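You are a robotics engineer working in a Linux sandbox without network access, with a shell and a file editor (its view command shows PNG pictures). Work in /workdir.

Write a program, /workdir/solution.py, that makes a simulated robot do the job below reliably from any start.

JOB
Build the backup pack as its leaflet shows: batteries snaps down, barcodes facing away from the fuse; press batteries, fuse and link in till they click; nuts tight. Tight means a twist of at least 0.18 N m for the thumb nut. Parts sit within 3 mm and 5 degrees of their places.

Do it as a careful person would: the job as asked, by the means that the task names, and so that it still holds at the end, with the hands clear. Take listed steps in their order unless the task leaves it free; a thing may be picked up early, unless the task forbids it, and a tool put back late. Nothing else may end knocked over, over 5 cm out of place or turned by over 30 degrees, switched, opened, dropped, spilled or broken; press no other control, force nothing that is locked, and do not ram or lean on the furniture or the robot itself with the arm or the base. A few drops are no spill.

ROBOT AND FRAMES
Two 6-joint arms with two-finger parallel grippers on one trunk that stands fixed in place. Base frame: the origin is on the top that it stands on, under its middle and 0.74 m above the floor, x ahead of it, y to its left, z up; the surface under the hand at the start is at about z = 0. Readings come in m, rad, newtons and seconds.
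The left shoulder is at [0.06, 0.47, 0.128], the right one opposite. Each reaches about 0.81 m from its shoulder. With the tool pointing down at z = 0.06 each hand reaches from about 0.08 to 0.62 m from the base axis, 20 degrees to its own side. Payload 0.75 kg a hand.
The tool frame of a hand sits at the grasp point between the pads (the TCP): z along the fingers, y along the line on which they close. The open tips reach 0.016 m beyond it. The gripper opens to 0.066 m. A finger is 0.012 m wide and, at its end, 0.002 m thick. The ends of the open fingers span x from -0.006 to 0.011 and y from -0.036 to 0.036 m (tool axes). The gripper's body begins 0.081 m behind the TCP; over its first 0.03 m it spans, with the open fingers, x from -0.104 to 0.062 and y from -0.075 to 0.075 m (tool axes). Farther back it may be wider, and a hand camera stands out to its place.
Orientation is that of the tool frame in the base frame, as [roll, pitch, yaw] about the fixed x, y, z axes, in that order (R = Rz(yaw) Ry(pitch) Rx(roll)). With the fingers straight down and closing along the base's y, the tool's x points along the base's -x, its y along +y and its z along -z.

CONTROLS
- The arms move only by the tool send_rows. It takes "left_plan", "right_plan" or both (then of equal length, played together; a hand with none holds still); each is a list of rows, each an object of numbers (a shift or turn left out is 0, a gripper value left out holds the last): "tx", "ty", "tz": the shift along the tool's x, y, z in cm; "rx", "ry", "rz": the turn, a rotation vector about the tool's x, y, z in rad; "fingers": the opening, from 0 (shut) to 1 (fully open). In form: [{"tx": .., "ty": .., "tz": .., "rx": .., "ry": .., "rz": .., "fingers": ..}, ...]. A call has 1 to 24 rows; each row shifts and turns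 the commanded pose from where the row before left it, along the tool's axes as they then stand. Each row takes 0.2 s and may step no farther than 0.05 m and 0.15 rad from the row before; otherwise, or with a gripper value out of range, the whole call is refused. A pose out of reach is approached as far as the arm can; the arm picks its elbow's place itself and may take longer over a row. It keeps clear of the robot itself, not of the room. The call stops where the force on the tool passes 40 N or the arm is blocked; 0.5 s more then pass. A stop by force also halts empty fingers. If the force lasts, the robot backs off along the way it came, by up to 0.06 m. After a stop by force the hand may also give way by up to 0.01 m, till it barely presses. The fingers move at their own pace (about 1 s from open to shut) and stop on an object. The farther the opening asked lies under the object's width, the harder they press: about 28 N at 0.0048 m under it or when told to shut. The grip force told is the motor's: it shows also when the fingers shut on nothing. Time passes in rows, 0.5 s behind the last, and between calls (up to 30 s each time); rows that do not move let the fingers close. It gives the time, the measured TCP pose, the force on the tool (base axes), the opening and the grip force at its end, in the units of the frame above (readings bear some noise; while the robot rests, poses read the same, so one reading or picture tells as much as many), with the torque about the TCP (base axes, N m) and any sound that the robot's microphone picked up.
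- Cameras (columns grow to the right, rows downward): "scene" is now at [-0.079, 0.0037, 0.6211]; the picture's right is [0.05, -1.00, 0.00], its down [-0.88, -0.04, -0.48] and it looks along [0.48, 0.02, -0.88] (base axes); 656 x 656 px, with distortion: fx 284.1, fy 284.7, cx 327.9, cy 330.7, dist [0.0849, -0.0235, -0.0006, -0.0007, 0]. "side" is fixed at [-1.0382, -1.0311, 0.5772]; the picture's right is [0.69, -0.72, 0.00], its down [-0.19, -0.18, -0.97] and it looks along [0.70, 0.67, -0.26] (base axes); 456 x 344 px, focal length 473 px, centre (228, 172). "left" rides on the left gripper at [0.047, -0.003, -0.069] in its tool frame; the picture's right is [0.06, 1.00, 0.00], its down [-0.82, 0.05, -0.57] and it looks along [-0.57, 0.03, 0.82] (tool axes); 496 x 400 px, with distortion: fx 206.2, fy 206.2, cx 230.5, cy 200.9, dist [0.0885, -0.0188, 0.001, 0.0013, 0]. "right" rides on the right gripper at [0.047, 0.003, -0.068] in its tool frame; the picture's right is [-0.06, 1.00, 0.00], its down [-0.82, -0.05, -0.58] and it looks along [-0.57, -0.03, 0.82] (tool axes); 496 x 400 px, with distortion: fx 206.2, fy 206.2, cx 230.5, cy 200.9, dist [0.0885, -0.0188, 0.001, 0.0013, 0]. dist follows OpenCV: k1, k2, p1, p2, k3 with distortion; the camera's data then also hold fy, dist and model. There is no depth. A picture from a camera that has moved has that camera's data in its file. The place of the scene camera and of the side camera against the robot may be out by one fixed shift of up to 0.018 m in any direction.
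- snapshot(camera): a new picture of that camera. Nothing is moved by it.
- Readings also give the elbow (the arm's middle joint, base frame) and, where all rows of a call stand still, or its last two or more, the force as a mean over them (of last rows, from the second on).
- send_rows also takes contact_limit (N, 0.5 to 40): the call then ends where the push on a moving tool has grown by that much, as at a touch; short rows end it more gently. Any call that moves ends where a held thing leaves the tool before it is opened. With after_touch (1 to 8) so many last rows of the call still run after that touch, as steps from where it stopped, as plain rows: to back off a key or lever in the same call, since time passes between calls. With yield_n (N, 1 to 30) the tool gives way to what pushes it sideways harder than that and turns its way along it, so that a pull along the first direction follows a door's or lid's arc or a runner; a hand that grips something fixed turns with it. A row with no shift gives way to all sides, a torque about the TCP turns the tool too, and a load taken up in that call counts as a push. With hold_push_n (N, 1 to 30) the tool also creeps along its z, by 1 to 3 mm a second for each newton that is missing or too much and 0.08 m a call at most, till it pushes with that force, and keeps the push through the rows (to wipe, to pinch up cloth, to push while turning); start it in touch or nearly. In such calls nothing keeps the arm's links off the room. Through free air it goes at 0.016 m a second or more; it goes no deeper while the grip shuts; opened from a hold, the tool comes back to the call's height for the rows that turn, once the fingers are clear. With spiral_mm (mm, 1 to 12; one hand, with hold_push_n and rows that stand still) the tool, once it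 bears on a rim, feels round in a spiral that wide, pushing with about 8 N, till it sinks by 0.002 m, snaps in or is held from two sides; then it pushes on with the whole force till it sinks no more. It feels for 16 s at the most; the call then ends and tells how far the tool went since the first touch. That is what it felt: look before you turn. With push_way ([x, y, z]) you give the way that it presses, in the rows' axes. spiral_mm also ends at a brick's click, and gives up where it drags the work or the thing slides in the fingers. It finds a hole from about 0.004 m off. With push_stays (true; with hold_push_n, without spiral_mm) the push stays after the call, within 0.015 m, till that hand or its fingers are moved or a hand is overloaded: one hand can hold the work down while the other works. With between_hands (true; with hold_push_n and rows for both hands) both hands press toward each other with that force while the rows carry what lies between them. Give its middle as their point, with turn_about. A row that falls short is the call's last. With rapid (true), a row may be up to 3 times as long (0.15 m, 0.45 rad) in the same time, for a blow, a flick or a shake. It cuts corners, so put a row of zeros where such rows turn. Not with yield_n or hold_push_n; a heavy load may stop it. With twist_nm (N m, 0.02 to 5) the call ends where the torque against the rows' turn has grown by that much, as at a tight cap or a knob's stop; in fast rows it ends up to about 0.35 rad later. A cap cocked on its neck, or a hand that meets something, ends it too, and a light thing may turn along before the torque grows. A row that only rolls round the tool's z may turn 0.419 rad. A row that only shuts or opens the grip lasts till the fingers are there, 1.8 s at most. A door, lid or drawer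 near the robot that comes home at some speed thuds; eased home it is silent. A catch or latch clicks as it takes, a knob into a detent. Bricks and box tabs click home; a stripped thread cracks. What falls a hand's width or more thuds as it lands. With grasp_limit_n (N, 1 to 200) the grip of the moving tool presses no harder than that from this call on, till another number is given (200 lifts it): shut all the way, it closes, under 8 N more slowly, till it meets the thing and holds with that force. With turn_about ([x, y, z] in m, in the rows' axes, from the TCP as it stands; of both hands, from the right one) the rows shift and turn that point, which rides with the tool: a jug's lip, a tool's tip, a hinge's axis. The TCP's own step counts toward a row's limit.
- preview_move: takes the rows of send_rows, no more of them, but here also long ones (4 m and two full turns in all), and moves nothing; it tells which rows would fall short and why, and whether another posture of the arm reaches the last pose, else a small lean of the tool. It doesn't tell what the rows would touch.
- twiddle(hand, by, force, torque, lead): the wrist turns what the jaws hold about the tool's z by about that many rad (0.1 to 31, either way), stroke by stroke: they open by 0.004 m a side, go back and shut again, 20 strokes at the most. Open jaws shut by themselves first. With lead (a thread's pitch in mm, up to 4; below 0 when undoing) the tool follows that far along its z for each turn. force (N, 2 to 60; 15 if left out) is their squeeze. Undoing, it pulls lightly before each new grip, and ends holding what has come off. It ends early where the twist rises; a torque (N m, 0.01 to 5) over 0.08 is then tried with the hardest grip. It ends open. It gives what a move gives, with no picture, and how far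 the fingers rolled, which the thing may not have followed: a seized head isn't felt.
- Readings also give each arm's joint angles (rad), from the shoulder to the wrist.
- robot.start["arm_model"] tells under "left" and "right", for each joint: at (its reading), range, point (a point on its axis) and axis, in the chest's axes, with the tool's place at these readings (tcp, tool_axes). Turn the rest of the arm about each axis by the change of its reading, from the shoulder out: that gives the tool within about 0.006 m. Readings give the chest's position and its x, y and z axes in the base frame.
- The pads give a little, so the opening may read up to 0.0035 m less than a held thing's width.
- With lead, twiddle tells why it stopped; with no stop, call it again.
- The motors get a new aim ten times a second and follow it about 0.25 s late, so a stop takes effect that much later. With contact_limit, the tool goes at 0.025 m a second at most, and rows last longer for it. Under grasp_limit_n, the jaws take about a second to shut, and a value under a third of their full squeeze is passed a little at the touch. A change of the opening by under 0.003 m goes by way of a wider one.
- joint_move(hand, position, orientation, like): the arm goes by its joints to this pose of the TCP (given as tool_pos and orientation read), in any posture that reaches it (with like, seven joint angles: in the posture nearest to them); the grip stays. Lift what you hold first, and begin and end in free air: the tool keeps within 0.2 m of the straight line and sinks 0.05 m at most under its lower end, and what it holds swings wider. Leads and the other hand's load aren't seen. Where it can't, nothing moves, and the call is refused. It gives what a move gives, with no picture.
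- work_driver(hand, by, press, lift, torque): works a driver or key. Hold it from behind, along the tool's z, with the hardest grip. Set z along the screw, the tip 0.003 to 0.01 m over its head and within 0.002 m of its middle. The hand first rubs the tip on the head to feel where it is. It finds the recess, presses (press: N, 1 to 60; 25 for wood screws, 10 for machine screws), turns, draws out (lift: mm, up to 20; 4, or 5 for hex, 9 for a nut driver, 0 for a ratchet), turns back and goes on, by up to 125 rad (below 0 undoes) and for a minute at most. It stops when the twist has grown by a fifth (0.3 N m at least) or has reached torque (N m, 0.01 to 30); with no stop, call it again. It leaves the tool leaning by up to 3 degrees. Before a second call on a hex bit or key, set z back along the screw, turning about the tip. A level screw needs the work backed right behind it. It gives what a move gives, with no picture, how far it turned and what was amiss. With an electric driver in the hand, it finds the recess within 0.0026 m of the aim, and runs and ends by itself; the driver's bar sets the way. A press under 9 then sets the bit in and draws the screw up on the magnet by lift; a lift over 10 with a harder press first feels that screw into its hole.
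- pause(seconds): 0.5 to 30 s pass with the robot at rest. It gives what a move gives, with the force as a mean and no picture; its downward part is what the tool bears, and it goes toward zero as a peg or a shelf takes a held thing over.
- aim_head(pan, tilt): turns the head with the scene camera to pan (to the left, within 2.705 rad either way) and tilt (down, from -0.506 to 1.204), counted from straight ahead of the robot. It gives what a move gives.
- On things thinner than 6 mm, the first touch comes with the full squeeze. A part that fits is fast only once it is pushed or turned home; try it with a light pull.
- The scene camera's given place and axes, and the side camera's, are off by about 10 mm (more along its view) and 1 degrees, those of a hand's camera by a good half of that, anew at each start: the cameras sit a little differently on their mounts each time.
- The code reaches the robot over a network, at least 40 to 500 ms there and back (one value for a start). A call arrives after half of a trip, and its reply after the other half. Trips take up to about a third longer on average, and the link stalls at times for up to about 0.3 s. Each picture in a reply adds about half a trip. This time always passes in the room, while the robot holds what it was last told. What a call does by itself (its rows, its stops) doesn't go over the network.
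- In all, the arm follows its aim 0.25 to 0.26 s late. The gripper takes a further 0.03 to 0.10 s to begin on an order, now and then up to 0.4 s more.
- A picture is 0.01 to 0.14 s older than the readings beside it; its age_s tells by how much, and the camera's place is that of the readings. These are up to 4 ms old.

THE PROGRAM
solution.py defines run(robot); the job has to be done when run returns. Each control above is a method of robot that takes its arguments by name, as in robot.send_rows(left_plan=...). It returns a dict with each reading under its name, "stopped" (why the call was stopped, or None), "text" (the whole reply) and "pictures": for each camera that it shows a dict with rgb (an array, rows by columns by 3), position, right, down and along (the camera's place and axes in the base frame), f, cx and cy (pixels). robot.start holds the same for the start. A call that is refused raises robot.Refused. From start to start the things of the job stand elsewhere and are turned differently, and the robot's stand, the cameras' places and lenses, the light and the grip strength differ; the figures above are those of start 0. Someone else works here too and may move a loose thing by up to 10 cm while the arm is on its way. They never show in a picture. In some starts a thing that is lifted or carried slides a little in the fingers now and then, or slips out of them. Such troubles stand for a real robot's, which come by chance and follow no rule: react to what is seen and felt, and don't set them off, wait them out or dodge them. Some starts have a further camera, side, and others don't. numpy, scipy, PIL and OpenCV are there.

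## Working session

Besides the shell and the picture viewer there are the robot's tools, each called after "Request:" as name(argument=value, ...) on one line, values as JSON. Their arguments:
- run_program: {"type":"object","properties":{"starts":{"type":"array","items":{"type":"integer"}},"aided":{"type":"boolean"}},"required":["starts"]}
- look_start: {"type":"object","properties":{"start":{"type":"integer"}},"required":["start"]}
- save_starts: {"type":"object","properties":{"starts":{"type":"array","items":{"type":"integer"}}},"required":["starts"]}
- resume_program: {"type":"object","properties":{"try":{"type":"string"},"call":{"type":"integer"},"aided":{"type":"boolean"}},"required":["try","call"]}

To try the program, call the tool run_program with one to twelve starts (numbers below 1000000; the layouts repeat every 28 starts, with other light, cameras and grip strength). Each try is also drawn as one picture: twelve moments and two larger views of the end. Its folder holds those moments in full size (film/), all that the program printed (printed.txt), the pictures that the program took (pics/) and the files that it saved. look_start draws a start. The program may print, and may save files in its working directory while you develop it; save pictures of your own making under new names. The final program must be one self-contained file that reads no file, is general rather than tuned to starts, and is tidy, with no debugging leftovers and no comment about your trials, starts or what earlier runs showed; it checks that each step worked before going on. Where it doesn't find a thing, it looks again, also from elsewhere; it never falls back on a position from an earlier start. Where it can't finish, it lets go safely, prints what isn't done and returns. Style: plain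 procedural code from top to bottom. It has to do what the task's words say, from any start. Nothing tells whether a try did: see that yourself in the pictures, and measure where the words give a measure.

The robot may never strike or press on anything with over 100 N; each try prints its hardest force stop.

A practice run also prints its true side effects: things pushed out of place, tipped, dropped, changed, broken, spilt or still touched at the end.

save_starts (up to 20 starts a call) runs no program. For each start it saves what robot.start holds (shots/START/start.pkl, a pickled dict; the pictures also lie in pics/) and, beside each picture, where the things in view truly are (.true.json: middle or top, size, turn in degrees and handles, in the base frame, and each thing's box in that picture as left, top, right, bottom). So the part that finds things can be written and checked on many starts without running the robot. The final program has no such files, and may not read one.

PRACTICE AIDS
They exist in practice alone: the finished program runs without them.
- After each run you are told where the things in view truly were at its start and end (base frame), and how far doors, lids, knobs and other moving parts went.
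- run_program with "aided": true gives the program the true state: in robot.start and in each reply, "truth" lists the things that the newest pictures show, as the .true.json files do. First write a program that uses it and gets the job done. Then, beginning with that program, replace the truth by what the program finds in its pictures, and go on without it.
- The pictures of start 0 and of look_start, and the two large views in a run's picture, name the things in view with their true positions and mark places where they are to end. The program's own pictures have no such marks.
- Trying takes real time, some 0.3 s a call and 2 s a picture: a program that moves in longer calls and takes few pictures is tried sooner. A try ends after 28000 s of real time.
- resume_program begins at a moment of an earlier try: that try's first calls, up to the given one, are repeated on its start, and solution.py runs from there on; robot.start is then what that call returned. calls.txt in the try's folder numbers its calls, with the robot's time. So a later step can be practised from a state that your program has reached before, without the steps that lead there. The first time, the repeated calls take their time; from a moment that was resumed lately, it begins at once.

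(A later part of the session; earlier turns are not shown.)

```bash
cd /workdir; ls; wc -l src/*.py dev/*.py; cat src/a_head.py src/b_solid.py src/c_models.py
```

```text
__pycache__
dev
pics
runs
shots
solution.py
src
start0
tmp
   59 src/a_head.py
   55 src/b_solid.py
   45 src/c_models.py
  198 src/d_vision.py
   57 src/e_fingers.py
  212 src/f_arm.py
  137 src/g_look.py
  135 src/h_handle.py
   88 src/i_job.py
   21 dev/b1.py
   14 dev/b2.py
   35 dev/b3.py
   20 dev/b4.py
   20 dev/c1.py
   35 dev/f1.py
   56 dev/f2.py
   19 dev/k1.py
    5 dev/k2.py
   34 dev/kin0.py
   16 dev/mont.py
   24 dev/ov.py
   39 dev/prep.py
   53 dev/rec.py
   15 dev/s1.py
   35 dev/tools.py
   64 dev/x1.py
   59 dev/x2.py
   52 dev/x3.py
   18 dev/x4.py
   23 dev/x5.py
    6 dev/x6.py
   14 dev/zoom.py
 1663 total
"""Builds the backup pack: batteries, clamp plate, thumb nuts, fuse and link, in the leaflet's order.

The arms' readings are some millimetres and degrees off, so every grasp and every insertion is
steered by the hand camera: the outlines of simple solid models are fitted to its pictures.
Poses are 4x4 matrices in metres. A thing's frame has x to the right, y away from the robot
and z up, with its origin under its middle.
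"""
import cv2
import numpy as np
from scipy.spatial.transform import Rotation

MM = 0.001
DEG = np.pi / 180


# ---------------------------------------------------------------- poses

def pose(shift=(0, 0, 0), turn=(0, 0, 0)):
    T = np.eye(4)
    T[:3, :3] = cv2.Rodrigues(np.array(turn, float))[0]
    T[:3, 3] = shift
    return T


def at(x=0.0, y=0.0, z=0.0, yaw=0.0):
    """A pose from millimetres and degrees."""
    return pose((x * MM, y * MM, z * MM), (0, 0, yaw * DEG))


def inv(T):
    return np.linalg.inv(T)


def carry(T, points):
    return np.asarray(points) @ T[:3, :3].T + T[:3, 3]


def turn_of(T):
    return Rotation.from_matrix(T[:3, :3]).as_rotvec()


def gap(A, B):
    """Shift and turn that lead from A to B, in A's axes."""
    D = inv(A) @ B
    return np.r_[D[:3, 3], turn_of(D)]


def yaw_of(T):
    return np.arctan2(T[1, 0], T[0, 0])


def unit(v):
    return v / np.maximum(np.linalg.norm(v, axis=-1, keepdims=True), 1e-12)


def spread(x, y, z, rx, ry, rz):
    """Standard deviations from millimetres and degrees."""
    return np.array([x * MM, y * MM, z * MM, rx * DEG, ry * DEG, rz * DEG])


# ---------------------------------------------------------------- solid models

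def prism(corners, z0, z1, colour, edge):
    """An upright convex prism (mm) whose edges are rounded by `edge`."""
    corners = np.array(corners, float) * MM
    count = len(corners)
    side = unit(np.roll(corners, -1, 0) - corners)
    out = np.c_[side[:, 1], -side[:, 0]]
    before = np.roll(out, 1, 0)
    core = corners - edge * MM * (out + before) / (1 + np.sum(out * before, 1, keepdims=True))
    points = np.r_[np.c_[core, np.full(count, (z0 + edge) * MM)],
                   np.c_[core, np.full(count, (z1 - edge) * MM)]]
    normals = np.r_[np.c_[out, np.zeros(count)], [[0, 0, -1], [0, 0, 1]]]
    offsets = np.r_[np.sum(out * corners, 1), -z0 * MM, z1 * MM]
    i = np.arange(count)
    j = (i + 1) % count
    edges = np.r_[np.c_[i, j, i, np.full(count, count)],
                  np.c_[i + count, j + count, i, np.full(count, count + 1)],
                  np.c_[j, j + count, i, j]]
    return dict(points=points, normals=normals, offsets=offsets, edges=edges, colour=colour, edge=edge * MM)


def box(x, y, width, depth, z0, z1, colour, edge=0.0):
    corners = [(x + a * width / 2, y + b * depth / 2) for a, b in ((-1, -1), (1, -1), (1, 1), (-1, 1))]
    return prism(corners, z0, z1, colour, edge)


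def drum(x, y, across, z0, z1, colour, edge=0.0, sides=24):
    angles = np.arange(sides) * 2 * np.pi / sides
    return prism(np.c_[x + across / 2 * np.cos(angles), y + across / 2 * np.sin(angles)], z0, z1, colour, edge)


def placed(T, solids):
    moved = []
    for solid in solids:
        normals = solid['normals'] @ T[:3, :3].T
        moved.append(dict(solid, points=carry(T, solid['points']), normals=normals,
                          offsets=solid['offsets'] + normals @ T[:3, 3]))
    return moved


def ray_depths(solids, eye, rays):
    """How far each ray goes till it enters each solid (inf where it misses)."""
    depths = np.full((len(rays), len(solids)), np.inf)
    for k, solid in enumerate(solids):
        slope = rays @ solid['normals'].T
        slope[np.abs(slope) < 1e-9] = 1e-9
        reach = (solid['offsets'] - solid['normals'] @ eye) / slope
        enter = np.where(slope < 0, reach, -np.inf).max(1)
        leave = np.where(slope > 0, reach, np.inf).min(1)
        hit = (enter < leave) & (enter > 0)
        depths[hit, k] = enter[hit]
    return depths


# ---------------------------------------------------------------- the things (mm)

DECK = 22.0
BOARD_TOP = 8.0
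BATTERY_HEIGHT = 48.5
SHOULDER = 70.6
STUD_TOP = 85.0
PLATE_THICK = 4.0
SOCKETS = [(x, y) for y in (41, -1) for x in (44, 0, -44)]
STUDS = [(82, 20), (-82, 20)]
FUSE_SOCKET = (-40, -49)
LINK_SOCKET = (40, -49)
HOLDERS = [(x, y) for y in (35, -20) for x in (60, 0, -60)]

PARTS = {
    'battery': [box(0, 0, 26.1, 16.9, 0, BATTERY_HEIGHT, 'teal', 1.9),
                box(-12, -7.8, 4, 3, -0.5, BATTERY_HEIGHT - 1.5, 'stripe')],
    'plate': [box(0, 0, 192, 54, 0, PLATE_THICK, 'light', 0.5), box(0, 0, 59.6, 14, PLATE_THICK, 23, 'dark', 2)],
    'nut': [drum(0, 0, 27, 0, 15, 'yellow', 1.2)],
    'fuse': [box(0, 0, 31.8, 13.8, 10, 34, 'yellow', 2), box(0, 0, 26, 10, 0, 10, 'foot')],
    'link': [drum(0, 0, 22, 12, 37, 'red', 2), drum(0, 0, 14, 0, 12, 'foot')],
}

STANDS = {
    'base': ([box(0, 0, 210, 140, 0, DECK, 'light', 2.5),
              box(*FUSE_SOCKET, 34.7, 18.2, DECK, DECK + 9.8, 'dark'),
              drum(*LINK_SOCKET, 23.1, DECK, DECK + 11.7, 'dark')]
             + [box(x, y, 35.1, 25.6, DECK, DECK + 11.7, 'dark') for x, y in SOCKETS]
             + [drum(x, y, 12, DECK, SHOULDER, 'steel', sides=6) for x, y in STUDS]
             + [drum(x, y, 6, SHOULDER, STUD_TOP, 'steel', sides=6) for x, y in STUDS]),
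    'battery board': ([box(0, 0, 200, 140, 0, BOARD_TOP, 'board')]
                      + [box(x, y, 36.4, 27, BOARD_TOP, 20.5, 'dark') for x, y in HOLDERS]),
    'parts board': [box(0, 0, 200, 140, 0, BOARD_TOP, 'board'),
                    box(-70, -32, 36.4, 19.8, BOARD_TOP, 16.5, 'dark'),
                    drum(-18, -32, 24.2, BOARD_TOP, 19, 'dark')],
}

# Where the parts are kept on their boards.
STOCK = {
    'battery board': [('battery', at(x, y, BOARD_TOP)) for x, y in HOLDERS],
    'parts board': [('plate', at(0, 32.7, 16)), ('nut', at(30, -32, BOARD_TOP)), ('nut', at(77, -32, BOARD_TOP)),
                    ('fuse', at(-70, -32, BOARD_TOP)), ('link', at(-18, -32, BOARD_TOP))],
}
```

```bash
cd /workdir; cat src/d_vision.py src/e_fingers.py
```

```text
# ---------------------------------------------------------------- fitting outlines to pictures

# For each colour, the mix of red, green and blue in which it stands out from its surroundings.
CHANNELS = {'dark': (-0.33, -0.34, -0.33), 'light': (0.33, 0.34, 0.33), 'teal': (-1.6, 0.8, 0.8),
            'yellow': (0.7, 0.4, -1.1), 'red': (1.3, -0.9, -0.4)}


def view_of(picture, width=None):
    """A picture made ready for fitting: grey is made neutral and of brightness one."""
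    rgb = picture['rgb'].astype(np.float32)
    pixels = rgb[::4, ::4].reshape(-1, 3)
    light = pixels.mean(1)
    grey = (np.ptp(pixels, axis=1) < 0.25 * light) & (light > 0.6 * np.percentile(light, 80))
    rgb = rgb / np.maximum(np.median(pixels[grey] if grey.sum() > 50 else pixels, axis=0), 1)
    smooth = cv2.GaussianBlur(rgb, (0, 0), 0.7)
    camera = np.eye(4)
    camera[:3] = np.c_[picture['right'], picture['down'], picture['along'], picture['position']]
    camera[:3, :3] = Rotation.from_matrix(camera[:3, :3]).as_matrix()
    return dict(rgb=rgb, camera=camera, width=width, hidden=np.zeros(rgb.shape[:2], np.uint8),
                focal=np.array([picture['f'], picture.get('fy', picture['f'])]),
                centre=np.array([picture['cx'], picture['cy']]) - 0.5,
                dist=np.array(picture.get('dist', np.zeros(5)), float),
                channels={name: smooth @ np.float32(mix) for name, mix in CHANNELS.items()})


def project(view, points):
    """Pixels of points given in the camera's axes."""
    depth = np.maximum(points[..., 2], 0.003)
    x, y = points[..., 0] / depth, points[..., 1] / depth
    k1, k2, p1, p2, k3 = view['dist']
    r2 = np.minimum(x * x + y * y, 3.0)
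    scale = 1 + r2 * (k1 + r2 * (k2 + r2 * k3))
    u = x * scale + 2 * p1 * x * y + p2 * (r2 + 2 * x * x)
    v = y * scale + 2 * p2 * x * y + p1 * (r2 + 2 * y * y)
    return np.stack([u, v], -1) * view['focal'] + view['centre']


def rays_of(view, pixels):
    """Directions of pixels in the camera's axes."""
    pixels = np.array(pixels, float).reshape(-1, 2)
    rays = np.c_[(pixels - view['centre']) / view['focal'], np.ones(len(pixels))]
    for _ in range(12):
        rays[:, :2] += 0.8 * (pixels - project(view, rays)) / view['focal']
    return unit(rays)


def sample(image, pixels):
    pixels = pixels.astype(np.float32)
    flat = pixels.reshape(len(pixels), -1, 2)
    values = cv2.remap(image, flat[..., 0], flat[..., 1], cv2.INTER_LINEAR, borderMode=cv2.BORDER_REPLICATE)
    return values.reshape(pixels.shape[:-1] + image.shape[2:])


def in_sight(view, pixels, margin=3):
    rows, columns = view['hidden'].shape
    u, v = np.round(pixels).astype(int).T
    inside = (u >= margin) & (u < columns - margin) & (v >= margin) & (v < rows - margin)
    return inside & (view['hidden'][v.clip(0, rows - 1), u.clip(0, columns - 1)] == 0)


def outline(view, T, solids, others=(), spacing=3.0):
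    """Points on the visible outline of the solids, whose frame lies at T in the camera's axes.

    `others` are solids in the same frame that only hide or back them.
    """
    eye = inv(T)[:3, 3]
    pixel = 1 / view['focal'][0]
    parts = []
    for k, solid in enumerate(solids):
        if solid['colour'] not in CHANNELS:
            continue
        front = solid['normals'] @ eye > solid['offsets'] - solid['edge']
        edges = solid['edges'][front[solid['edges'][:, 2]] != front[solid['edges'][:, 3]]]
        a, b = solid['points'][edges[:, 0]], solid['points'][edges[:, 1]]
        length = np.linalg.norm(b - a, axis=1) / np.linalg.norm((a + b) / 2 - eye, axis=1)
        counts = np.maximum(1, np.round(length / pixel / spacing)).astype(int)
        which = np.repeat(np.arange(len(edges)), counts)
        share = (np.arange(len(which)) - np.repeat(np.cumsum(counts) - counts, counts) + 0.5) / counts[which]
        points = a[which] + share[:, None] * (b - a)[which]
        along = unit(b - a)[which]
        out = unit(np.cross(along, points - eye))
        out *= np.sign(np.sum(out * (points - solid['points'].mean(0)), 1))[:, None]
        parts.append((points + solid['edge'] * out, along, out, np.full(len(which), k), edges[which, :2], share))
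    points, along, out, owner, ends, share = (np.concatenate(p) for p in zip(*parts))
    keep = in_sight(view, project(view, carry(T, points))) & (carry(T, points)[:, 2] > 0.02)
    points, along, out, owner, ends, share = (v[keep] for v in (points, along, out, owner, ends, share))
    every = list(solids) + list(others)
    colours = np.array([solid['colour'] for solid in every])
    far = np.linalg.norm(points - eye, axis=1)
    depths = []
    for aside in (-0.3, -2.5, 3.0):
        found = ray_depths(every, eye, unit(points + aside * pixel * far[:, None] * out - eye))
        found[np.arange(len(points)), owner] = np.inf
        depths.append(found)
    behind = np.where(np.isfinite(depths[2].min(1)), colours[depths[2].argmin(1)], 'table')
    own = colours[owner]
    keep = ((depths[0].min(1) > far - 0.7 * MM) & (depths[1].min(1) > far - 4 * MM)
            & (depths[2].min(1) > far - 4 * MM - 6 * pixel * far) & (behind != own)
            & ~(np.isin(own, ('dark', 'light')) & np.isin(behind, ('teal', 'yellow', 'red', 'clutter'))))
    return dict(points=points[keep], along=along[keep], out=out[keep], colour=own[keep],
                owner=owner[keep], ends=ends[keep], share=share[keep])


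def in_picture(view, T, marks):
    """Pixels of outline points, and the outward normals there."""
    pixels = project(view, carry(T, marks['points']))
    along = unit(project(view, carry(T, marks['points'] + 1e-4 * marks['along'])) - pixels)
    out = project(view, carry(T, marks['points'] + 1e-4 * marks['out'])) - pixels
    return pixels, unit(out - along * np.sum(out * along, 1, keepdims=True))


def find_edges(view, pixels, normals, colours, reach):
    """Along each normal: the way to the nearest strong edge of the right kind, and its strength."""
    steps = np.arange(-reach - 1.5, reach + 1.51, 0.5)
    along = normals[:, ::-1] * [1, -1]
    grid = (pixels[:, None, None] + steps[None, :, None, None] * normals[:, None, None]
            + np.array([-1.2, 0, 1.2])[None, None, :, None] * along[:, None, None])
    profile = np.zeros(grid.shape[:2])
    for colour in set(colours):
        profile[colours == colour] = sample(view['channels'][colour], grid[colours == colour]).mean(2)
    fall = profile[:, :-4] - profile[:, 4:]
    steps = steps[3:-3]
    left, middle, right = fall[:, :-2], fall[:, 1:-1], fall[:, 2:]
    peaks = np.where((middle >= left) & (middle > right), middle, 0)
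    best = np.argmax(peaks * np.exp(-0.5 * (steps / max(reach, 2.5)) ** 2), 1)
    i = np.arange(len(pixels)), best
    fine = 0.5 * (left[i] - right[i]) / np.minimum(left[i] - 2 * middle[i] + right[i], -1e-6)
    return steps[best] + 0.5 * np.clip(fine, -1, 1), peaks[i]


def edge_equations(view, T, marks, reach):
    """Linear equations for the small move of a frame that lays its outline on the picture's edges."""
    pixels, normals = in_picture(view, T, marks)
    miss, strength = find_edges(view, pixels, normals, marks['colour'], reach)
    slope = np.stack([np.sum((project(view, carry(T, marks['points'] + 1e-5 * axis)) - pixels) * normals, 1) / 1e-5
                      for axis in np.eye(3)], 1)
    return np.c_[slope, np.cross(marks['points'], slope)], miss, np.clip(strength / 0.12 - 0.15, 0, 1)


def solve_step(J, miss, trust, reach, pull, sigma):
    """A robust least-squares step, drawn toward `pull` with the standard deviations `sigma`."""
    step = np.zeros(J.shape[1])
    prior = np.diag(1 / np.asarray(sigma) ** 2)
    for soft in (0.6, 0.35, 0.25):
        weight = trust / (1 + ((miss - J @ step) / (soft * reach)) ** 2) ** 2 / (0.5 * reach + 0.5) ** 2
        normal = J.T @ (J * weight[:, None]) + prior
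        step = np.linalg.solve(normal, J.T @ (weight * miss) + prior @ pull)
    return step


def fit(view, T, solids, sigma, others=(), reaches=(8, 5, 3, 2, 2), expected=None):
    """Refines T, the pose of the solids in the camera's axes. `others` stay put in those axes.

    Returns the pose, the share of the outline that lies on an edge, and the number of such points.
    """
    expected = T if expected is None else expected
    for reach in reaches:
        marks = outline(view, T, solids, placed(inv(T), others))
        if len(marks['points']) < 8:
            return T, 0.0, 0
        J, miss, trust = edge_equations(view, T, marks, reach)
        step = solve_step(J, miss, trust, reach, gap(T, expected), sigma)
        T = T @ pose(step[:3], step[3:])
    good = (np.abs(miss - J @ step) < 1.0) & (trust > 0.25)
    return T, good.mean(), int(good.sum())


def search(view, T, solids, sigma, others=(), radius=0.025, yaws=(-6, 0, 6), tries=4):
    """Like fit, from a rough guess: the outline is first slid and turned in its own plane."""
    stride = 2.5 * np.linalg.norm(T[:3, 3]) / view['focal'][0]
    steps = np.arange(-radius, radius + stride / 2, stride)
    shifts = np.stack(np.meshgrid(steps, steps, [0.0]), -1)[:, :, 0] @ T[:3, :3].T
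    slopes = {}
    candidates = []
    for yaw in yaws:
        turned = T @ at(yaw=yaw)
        marks = outline(view, turned, solids, placed(inv(turned), others), spacing=5)
        if len(marks['points']) < 8:
            continue
        normals = in_picture(view, turned, marks)[1]
        points = carry(turned, marks['points']).astype(np.float32)
        score = np.zeros(shifts.shape[:2], np.float32)
        for colour in set(marks['colour']):
            if colour not in slopes:
                soft = cv2.GaussianBlur(view['channels'][colour], (0, 0), 1.5)
                slope = np.dstack(np.gradient(soft)[::-1]) * (view['hidden'] == 0)[..., None]
                slopes[colour] = slope / (np.linalg.norm(slope, axis=2, keepdims=True) + 0.03)
                slopes[colour][[0, -1]] = slopes[colour][:, [0, -1]] = 0
            own = marks['colour'] == colour
            found = sample(slopes[colour], project(view, points[own, None, None] + shifts.astype(np.float32)))
            score -= np.einsum('nijk,nk->ij', found, normals[own]) / len(points)
        for row, column in np.argwhere(score == cv2.dilate(score, np.ones((5, 5)))):
            candidates.append((score[row, column], pose(shifts[row, column]) @ turned))
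    candidates.sort(key=lambda c: -c[0])
    fits = [fit(view, start, solids, sigma, others, reaches=(8, 6, 4, 3, 2, 2)) for _, start in candidates[:tries]]
    return max(fits, key=lambda f: f[1] ** 2 * np.sqrt(f[2]), default=(T, 0.0, 0))


# ---------------------------------------------------------------- the fingers in the hand's pictures

# Outline edges of a finger in the tool's axes (mm, y counted from its pad), and the side that is free.
FINGER_EDGES = [((-2.6, 0.1, 13.6), (-23.1, 5.8, -43.2), (-1, 0, 0), 40),
                ((8.4, 2.7, 14.2), (15.9, 18.6, -22.6), (1, 0, 1), 40),
                ((0.2, -0.1, 16.0), (6.1, -0.05, 16.0), (0, 0, 1), 10)]
FINGER_SHADES = [[(-1.7, 0, 16), (8, 0, 16), (8, 1.9, 16), (17.4, 21.8, -30), (10, 25, -52), (-26, 6.6, -51)],
                 [(14.8, 2, -17), (14.8, 100, -17), (-26, 75, -51), (-26, 6.6, -51)]]


def finger_points(points, width, side):
    return (np.array(points, float) * MM + [0, width / 2, 0]) * [1, side, 1]


def finger_marks(width):
    parts = []
    for side in (1, -1):
        for a, b, out, count in FINGER_EDGES:
            a, b = finger_points([a, b], width, side)
            parts.append((np.linspace(a, b, count), np.tile(unit(b - a), (count, 1)), np.tile(out, (count, 1))))
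    points, along, out = (np.concatenate(p) for p in zip(*parts))
    return dict(points=points, along=along, out=out.astype(float), colour=np.full(len(points), 'dark'))


def fit_mount(views, given):
    """The camera's true pose in the tool's axes, from the fingers' outlines, and the share that fits."""
    best = (given, 0.0)
    for guess in [(0, 0, 0), (6, 0, 0), (-6, 0, 0), (0, 6, 0), (0, -6, 0)]:
        for depth in (0, 10, -10):
            T = inv(given @ at(guess[0], guess[1], depth))
            for reach in (25, 18, 12, 8, 5, 3, 2, 2):
                equations = []
                for view in views:
                    marks = finger_marks(view['width'])
                    J, miss, trust = edge_equations(view, T, marks, reach)
                    equations.append((J, miss, trust * in_sight(view, in_picture(view, T, marks)[0])))
                J, miss, trust = (np.concatenate(e) for e in zip(*equations))
                step = solve_step(J, miss, trust, reach, gap(T, inv(given)), spread(6, 4, 6, 0.4, 0.4, 0.4))
                T = T @ pose(step[:3], step[3:])
            share = np.mean((np.abs(miss) < 1) & (trust > 0.2))
            if share > best[1]:
                best = (inv(T), share)
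            if share > 0.9:
                return best
    return best


def hide_fingers(view, mount):
    for side in (1, -1):
        for shade in FINGER_SHADES:
            corners = finger_points(shade, view['width'], side)
            rim = np.concatenate([np.linspace(a, b, 12) for a, b in zip(corners, np.roll(corners, -1, 0))])
            pixels = project(view, carry(inv(mount), rim))
            cv2.fillPoly(view['hidden'], [np.round(pixels.clip(-3000, 3000)).astype(np.int32)], 1)
    view['hidden'] = cv2.dilate(view['hidden'], cv2.getStructuringElement(cv2.MORPH_ELLIPSE, (7, 7)))
```

```bash
cd /workdir; cat src/f_arm.py src/g_look.py
```

```text
# ---------------------------------------------------------------- the arms

UPPER_ARM = np.array([0.05955, 0.3])
FOREARM = 0.3
WRIST_TO_TOOL = 0.1997
EASY_REACH = 0.59
FULL_OPENING = 0.066
SIDE = {'right': 1, 'left': -1}
# How far each joint gives under a torque (rad per N m).
GIVE = np.array([0, 1 / 300, 1 / 800, 0, 0, 0])


class Trouble(Exception):
    """A step that could not be done."""


def about(axis, angle):
    return pose(turn=np.eye(3)[axis] * angle)


def shoulder(hand):
    return np.array([0.06, -0.47 * SIDE[hand], 0.128])


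def forward(hand, q):
    side = SIDE[hand]
    return (pose(shoulder(hand)) @ about(2, side * q[0]) @ about(1, q[1])
            @ pose((UPPER_ARM[0], 0, UPPER_ARM[1])) @ about(1, q[2] - np.pi / 2) @ pose((FOREARM, 0, 0))
            @ about(0, side * q[3]) @ about(1, q[4]) @ pose((WRIST_TO_TOOL, 0, 0))
            @ about(0, side * q[5]) @ about(1, np.pi / 2))


def wrist_of(hand, T):
    """The way from the shoulder to the wrist."""
    return T[:3, 3] - WRIST_TO_TOOL * T[:3, 2] - shoulder(hand)


def inverse(hand, T):
    """Joint angles for a tool pose; an arm that can't reach it comes out stretched."""
    side = SIDE[hand]
    wrist = wrist_of(hand, T)
    upper, far = np.linalg.norm(UPPER_ARM), np.linalg.norm(wrist)
    kink = np.arctan2(*UPPER_ARM)
    bend = np.arccos(np.clip((far ** 2 - upper ** 2 - FOREARM ** 2) / (2 * upper * FOREARM), -1, 1))
    lean = np.arctan2(np.hypot(*wrist[:2]), wrist[2]) - np.arctan2(FOREARM * np.sin(bend), upper + FOREARM * np.cos(bend))
    swing = np.arctan2(wrist[1], wrist[0])
    M = inv(about(2, swing) @ about(1, lean + bend - np.pi / 2)) @ T @ about(1, -np.pi / 2)
    return np.array([side * swing, lean - kink, bend + kink, side * np.arctan2(M[1, 0], -M[2, 0]),
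                     np.arccos(np.clip(M[0, 0], -1, 1)), side * np.arctan2(M[0, 1], M[0, 2])])


def new_arm(robot, hand):
    arm = dict(robot=robot, hand=hand, learned=np.zeros((6, 2)), doubt=np.tile(np.eye(2) * 0.002 ** 2, (6, 1, 1)),
               shift=np.zeros(3), skew=np.eye(3), errors={}, held=None, heard='')
    take_reading(arm, robot.start)
    lose_aim(arm)
    return arm


def take_reading(arm, reply):
    hand = arm['hand']
    arm['read'] = pose(reply[hand + '_tool_pos'])
    arm['read'][:3, :3] = Rotation.from_euler('xyz', reply[hand + '_orientation']).as_matrix()
    arm['joints'] = inverse(hand, arm['read'])
    arm['width'] = reply[hand + '_grip_width']
    arm['force'] = np.array(reply[hand + '_contact_force'])
    arm['heard'] += str(reply.get('heard') or '')
    arm['reply'] = reply


def tool(arm):
    """Where the tool truly is: the reading, put right by what its camera last saw."""
    T = pose(arm['read'][:3, 3] + arm['shift'])
    T[:3, :3] = arm['skew'] @ arm['read'][:3, :3]
    return T


def as_read(arm, T):
    read = pose(T[:3, 3] - arm['shift'])
    read[:3, :3] = arm['skew'].T @ T[:3, :3]
    return read


def bands(arm, q):
    """Each joint's sag under the arm's weight, and half the width of its dead band (rad)."""
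    droop = 0.052 * np.hypot(*wrist_of(arm['hand'], forward(arm['hand'], q))[:2]) - 0.0045
    sag = np.array([0, droop, 0.0085, 0, 0.0005, 0])
    slack = np.array([0.005, 0.0035 + 0.38 * abs(droop), 0.0075, 0.0015, 0.001, 0.0045])
    return sag + arm['learned'][:, 0], np.maximum(slack + arm['learned'][:, 1], 0)


def lose_aim(arm):
    """After a call that set the arm's aim by itself, takes it to be where the arm rests."""
    arm['aim'] = forward(arm['hand'], arm['joints'] - bands(arm, arm['joints'])[0])
    arm['aim known'] = False


def regain_aim(arm):
    """In free air, gives the arm an aim that is known exactly."""
    lose_aim(arm)
    hand, aim = arm['hand'], arm['aim']
    take_reading(arm, arm['robot'].joint_move(
        hand=hand, position=aim[:3, 3].tolist(), like=list(arm['reply'][hand + '_joint angles']),
        orientation=Rotation.from_matrix(aim[:3, :3]).as_euler('xyz').tolist()))
    arm['aim known'] = True


def send(arm, rows, **options):
    """Plays rows. Returns whether all of them ran."""
    for first in range(0, len(rows), 24):
        reply = arm['robot'].send_rows(**{arm['hand'] + '_plan': rows[first:first + 24]}, **options)
        take_reading(arm, reply)
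        if reply['stopped'] or 'short by' in reply['text'] or 'out of reach' in reply['text']:
            lose_aim(arm)
            return False
    return True


def rows_through(arm, aims):
    """Rows that lead the arm's aim through these poses."""
    rows = []
    for aim in aims:
        while True:
            step = gap(arm['aim'], aim)
            size = max(np.linalg.norm(step[:3]) / 0.048, np.linalg.norm(step[3:]) / 0.145, 1.0)
            step /= size
            rows.append(dict(zip(('tx', 'ty', 'tz', 'rx', 'ry', 'rz'), (step * [100, 100, 100, 1, 1, 1]).tolist())))
            arm['aim'] = arm['aim'] @ pose(step[:3], step[3:])
            if size == 1.0:
                break
    return rows


def joint_path(arm, goals, stride):
    """Joint angles along straight lines through true tool poses, about `stride` apart."""
    hand = arm['hand']
    path = []
    start, start_q = arm['read'], arm['joints']
    for goal in goals:
        goal = as_read(arm, goal)
        goal_q = inverse(hand, goal)
        roll = SIDE[hand] * np.array([start_q[5], goal_q[5]])
        A, B = start @ about(2, -roll[0]), goal @ about(2, -roll[1])
        way = gap(A, B)
        turn = np.linalg.norm(way[3:] + [0, 0, roll[1] - roll[0]])
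        count = int(max(np.linalg.norm(way[:3]) / stride, turn / 0.125)) + 1
        for t in np.arange(1, count + 1) / count:
            path.append(inverse(hand, A @ pose(t * way[:3], t * way[3:]) @ about(2, roll[0] + t * (roll[1] - roll[0]))))
        start, start_q = goal, goal_q
    return path


def learn_bands(arm, before, way):
    """Refines each joint's sag and dead band from where it came to rest (a small Kalman filter)."""
    sag, slack = bands(arm, arm['joints'])
    surprise = arm['joints'] - inverse(arm['hand'], arm['aim']) - sag + way * slack
    moved = arm['joints'] - before
    for j in range(6):
        arm['doubt'][j] += np.eye(2) * (0.0003 ** 2 + (0.003 * np.linalg.norm(moved[:3])) ** 2)
        if moved[j] * way[j] > 0.002:
            H = np.array([1, -way[j]])
            gain = arm['doubt'][j] @ H / (H @ arm['doubt'][j] @ H + 0.0022 ** 2)
            arm['learned'][j] += gain * np.clip(surprise[j], -0.006, 0.006)
            arm['doubt'][j] -= np.outer(gain, H @ arm['doubt'][j])


def move(arm, *goals, stride=0.03, width=None, push=None):
    """Moves the tool through true poses, leading each joint by its dead band.

    With push (N) the tool is expected to meet something, and ends bearing down with that force.
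    """
    hand = arm['hand']
    before = last = arm['joints']
    way = np.zeros(6)
    aims = []
    for q in joint_path(arm, goals, stride):
        turning = np.abs(q - last) > 0.0008
        way = np.where(turning, np.sign(q - last), way)
        last = np.where(turning, q, last)
        sag, slack = bands(arm, q)
        aims.append(q - sag + way * slack)
    if push:
        lever = np.array([forward(hand, q)[2, 3] - forward(hand, q + nudge)[2, 3] for nudge in np.eye(6) * 1e-4]) / 1e-4
        count = int(push / 4) + 1
        aims += [aims[-1] + GIVE * lever * push * (k + 1) / count for k in range(count)]
    rows = rows_through(arm, [forward(hand, q) for q in aims + aims[-1:]])
    if width is not None:
        rows[0]['fingers'] = min(width / FULL_OPENING, 1.0)
    done = send(arm, rows)
    if done and push is None and arm['aim known']:
        learn_bands(arm, before, way)
    return done


def grip(arm, width):
    send(arm, [dict(fingers=min(width / FULL_OPENING, 1.0))])


def raised(T, height):
    return pose((0, 0, height)) @ T


def settle(arm, goal, within, stride=0.012):
    """Brings the tool to a pose, to within that much sideways."""
    for _ in range(4):
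        if not move(arm, goal, stride=stride):
            raise Trouble(f"the {arm['hand']} hand can't get to its place")
        miss = gap(goal, tool(arm))
        log('settle', miss / spread(1, 1, 1, 1, 1, 1))
        if np.linalg.norm((tool(arm) - goal)[:2, 3]) < within and abs(miss[5]) < 0.45 * DEG * within / MM:
            return

# ---------------------------------------------------------------- looking

# The spot between the pads that holds a part, in the tool's axes.
PADS = at(3, 0, 8)


def upright(x, y, yaw, z=0.0):
    return pose((x, y, z), (0, 0, yaw))


def solids_of(world, stand, but=None):
    """A stand with the parts that are on it."""
    return STANDS[stand] + [s for part in world['parts'] if part['on'] == stand and part is not but
                            for s in placed(part['at'], PARTS[part['kind']])]


def scene_view(robot):
    return view_of(robot.snapshot(camera='scene')['pictures']['scene'])


def find_stand(view, world, stand, around, radius=0.13):
    """A stand's pose from the scene camera, or None."""
    T, share, count = search(view, inv(view['camera']) @ around, solids_of(world, stand),
                             spread(30, 30, 15, 0.7, 0.7, 10), radius=radius, yaws=range(-42, 43, 7), tries=6)
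    if share < 0.5:
        return None
    eye, found = view['camera'][:3, 3], view['camera'] @ T
    spot = eye + (found[:3, 3] - eye) * eye[2] / (eye[2] - found[2, 3])
    return upright(spot[0], spot[1], yaw_of(found))


def hand_view(arm):
    hand = arm['hand']
    view = view_of(arm['robot'].snapshot(camera=hand)['pictures'][hand], arm['width'])
    if 'mount' in arm:
        hide_fingers(view, arm['mount'])
    return view


def camera_pose(arm):
    return tool(arm) @ arm['mount']


def calibrate(arm):
    """Finds how the hand's camera sits on its mount."""
    arm.pop('mount', None)
    views = []
    for width in (0.025, FULL_OPENING):
        grip(arm, width)
        views.append(hand_view(arm))
    mount, share = fit_mount(views, inv(arm['read']) @ views[-1]['camera'])
    arm['mount'] = mount
    log('calibrate', share)
    return share


def held_solids(arm):
    """What the hand holds, in its camera's axes."""
    if arm['held'] is None:
        return []
    solids = placed(inv(arm['mount']) @ arm['held']['at'], PARTS[arm['held']['kind']])
    return [dict(solid, colour='clutter') for solid in solids]


def error_key(arm, world, stand, T):
    """The readings' error is kept for each stand and each way in which the hand faces it."""
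    return stand, int(np.round(yaw_of(inv(world[stand]) @ T) / (np.pi / 2))) % 4


def sight_stand(arm, view, world, stand):
    """Puts the arm's reading right from its picture of a stand. Returns whether the stand was seen."""
    guess = inv(camera_pose(arm)) @ world[stand]
    solids, others = solids_of(world, stand), held_solids(arm)
    key = error_key(arm, world, stand, tool(arm))
    T, share, count = guess, 0.0, 0
    if key in arm['errors']:
        T, share, count = fit(view, guess, solids, spread(3, 3, 3, 1, 1, 1), others)
    if share < 0.7:
        found = search(view, guess, solids, spread(15, 15, 10, 4, 4, 4), others, 0.04)
        T, share, count = max((T, share, count), found, key=lambda f: f[1])
    log('sight', stand, share, count, gap(guess, T) / spread(1, 1, 1, 1, 1, 1), view=view, T=T, solids=solids, others=others)
    if share < 0.55 or count < 40:
        return False
    true = world[stand] @ inv(T) @ inv(arm['mount'])
    arm['shift'] = true[:3, 3] - arm['read'][:3, 3]
    arm['skew'] = true[:3, :3] @ arm['read'][:3, :3].T
    arm['errors'][key] = arm['errors'][stand] = arm['shift'], arm['skew']
    return True


def sight_part(arm, view, world, part, sigma=spread(2, 2, 0.3, 1, 1, 3)):
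    """A part's pose on its stand as the hand's picture shows it, and the share of its outline that fits."""
    stand = inv(camera_pose(arm)) @ world[part['on']]
    others = placed(stand, solids_of(world, part['on'], but=part)) + held_solids(arm)
    T, share, count = fit(view, stand @ part['at'], PARTS[part['kind']], sigma, others)
    log('part', part['kind'], share, count, gap(stand @ part['at'], T) / spread(1, 1, 1, 1, 1, 1), view=view, T=T, solids=PARTS[part['kind']], others=others)
    return inv(stand) @ T, share if count >= 10 else 0.0


def sight_held(arm, view):
    """Finds how the part sits between the pads. Returns the share of its outline that fits."""
    part = arm['held']
    solids = placed(inv(PADS) @ part['at'], PARTS[part['kind']])
    before = inv(arm['mount']) @ PADS
    sigma = spread(1.5, 0.4, 1.5, 0.5, 2, 0.7)
    T, share, count = fit(view, before, solids, sigma)
    if share < 0.7:
        for slide in (3, 6, 10):
            for tip in (0, 8, -8):
                found = fit(view, before @ at(z=slide) @ about(1, tip * DEG), solids, 1.5 * sigma)
                if found[1] > share + 0.1:
                    T, share, count = found
    log('held', part['kind'], share, count, gap(before, T) / spread(1, 1, 1, 1, 1, 1), view=view, T=T, solids=solids)
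    if share > 0.5:
        part['at'] = arm['mount'] @ T @ inv(PADS) @ part['at']
    return share


def label_tint(arm, view, battery):
    """How teal the label's place on a battery's near side is, against the side's lower part.

    The barcode's label is black on white and comes out near 0; the other side comes out near 1.
    """
    T = inv(camera_pose(arm)) @ battery
    side = np.sign(inv(T)[1, 3])
    tints = []
    for low, high in ((31, 37), (19, 25)):
        x, z = np.meshgrid(np.linspace(-7, 7, 15), np.linspace(low, high, 5))
        pixels = project(view, carry(T, np.c_[x.ravel(), np.full(x.size, side * 8.45), z.ravel()] * MM))
        pixels = pixels[in_sight(view, pixels)]
        if len(pixels) < 25:
            return None
        red, green, blue = sample(view['rgb'], pixels).mean(0)
        tints.append(1 - 2 * red / (green + blue))
    log('tints', np.array(tints))
    return tints[0] / tints[1] if tints[1] > 0.08 else None
```

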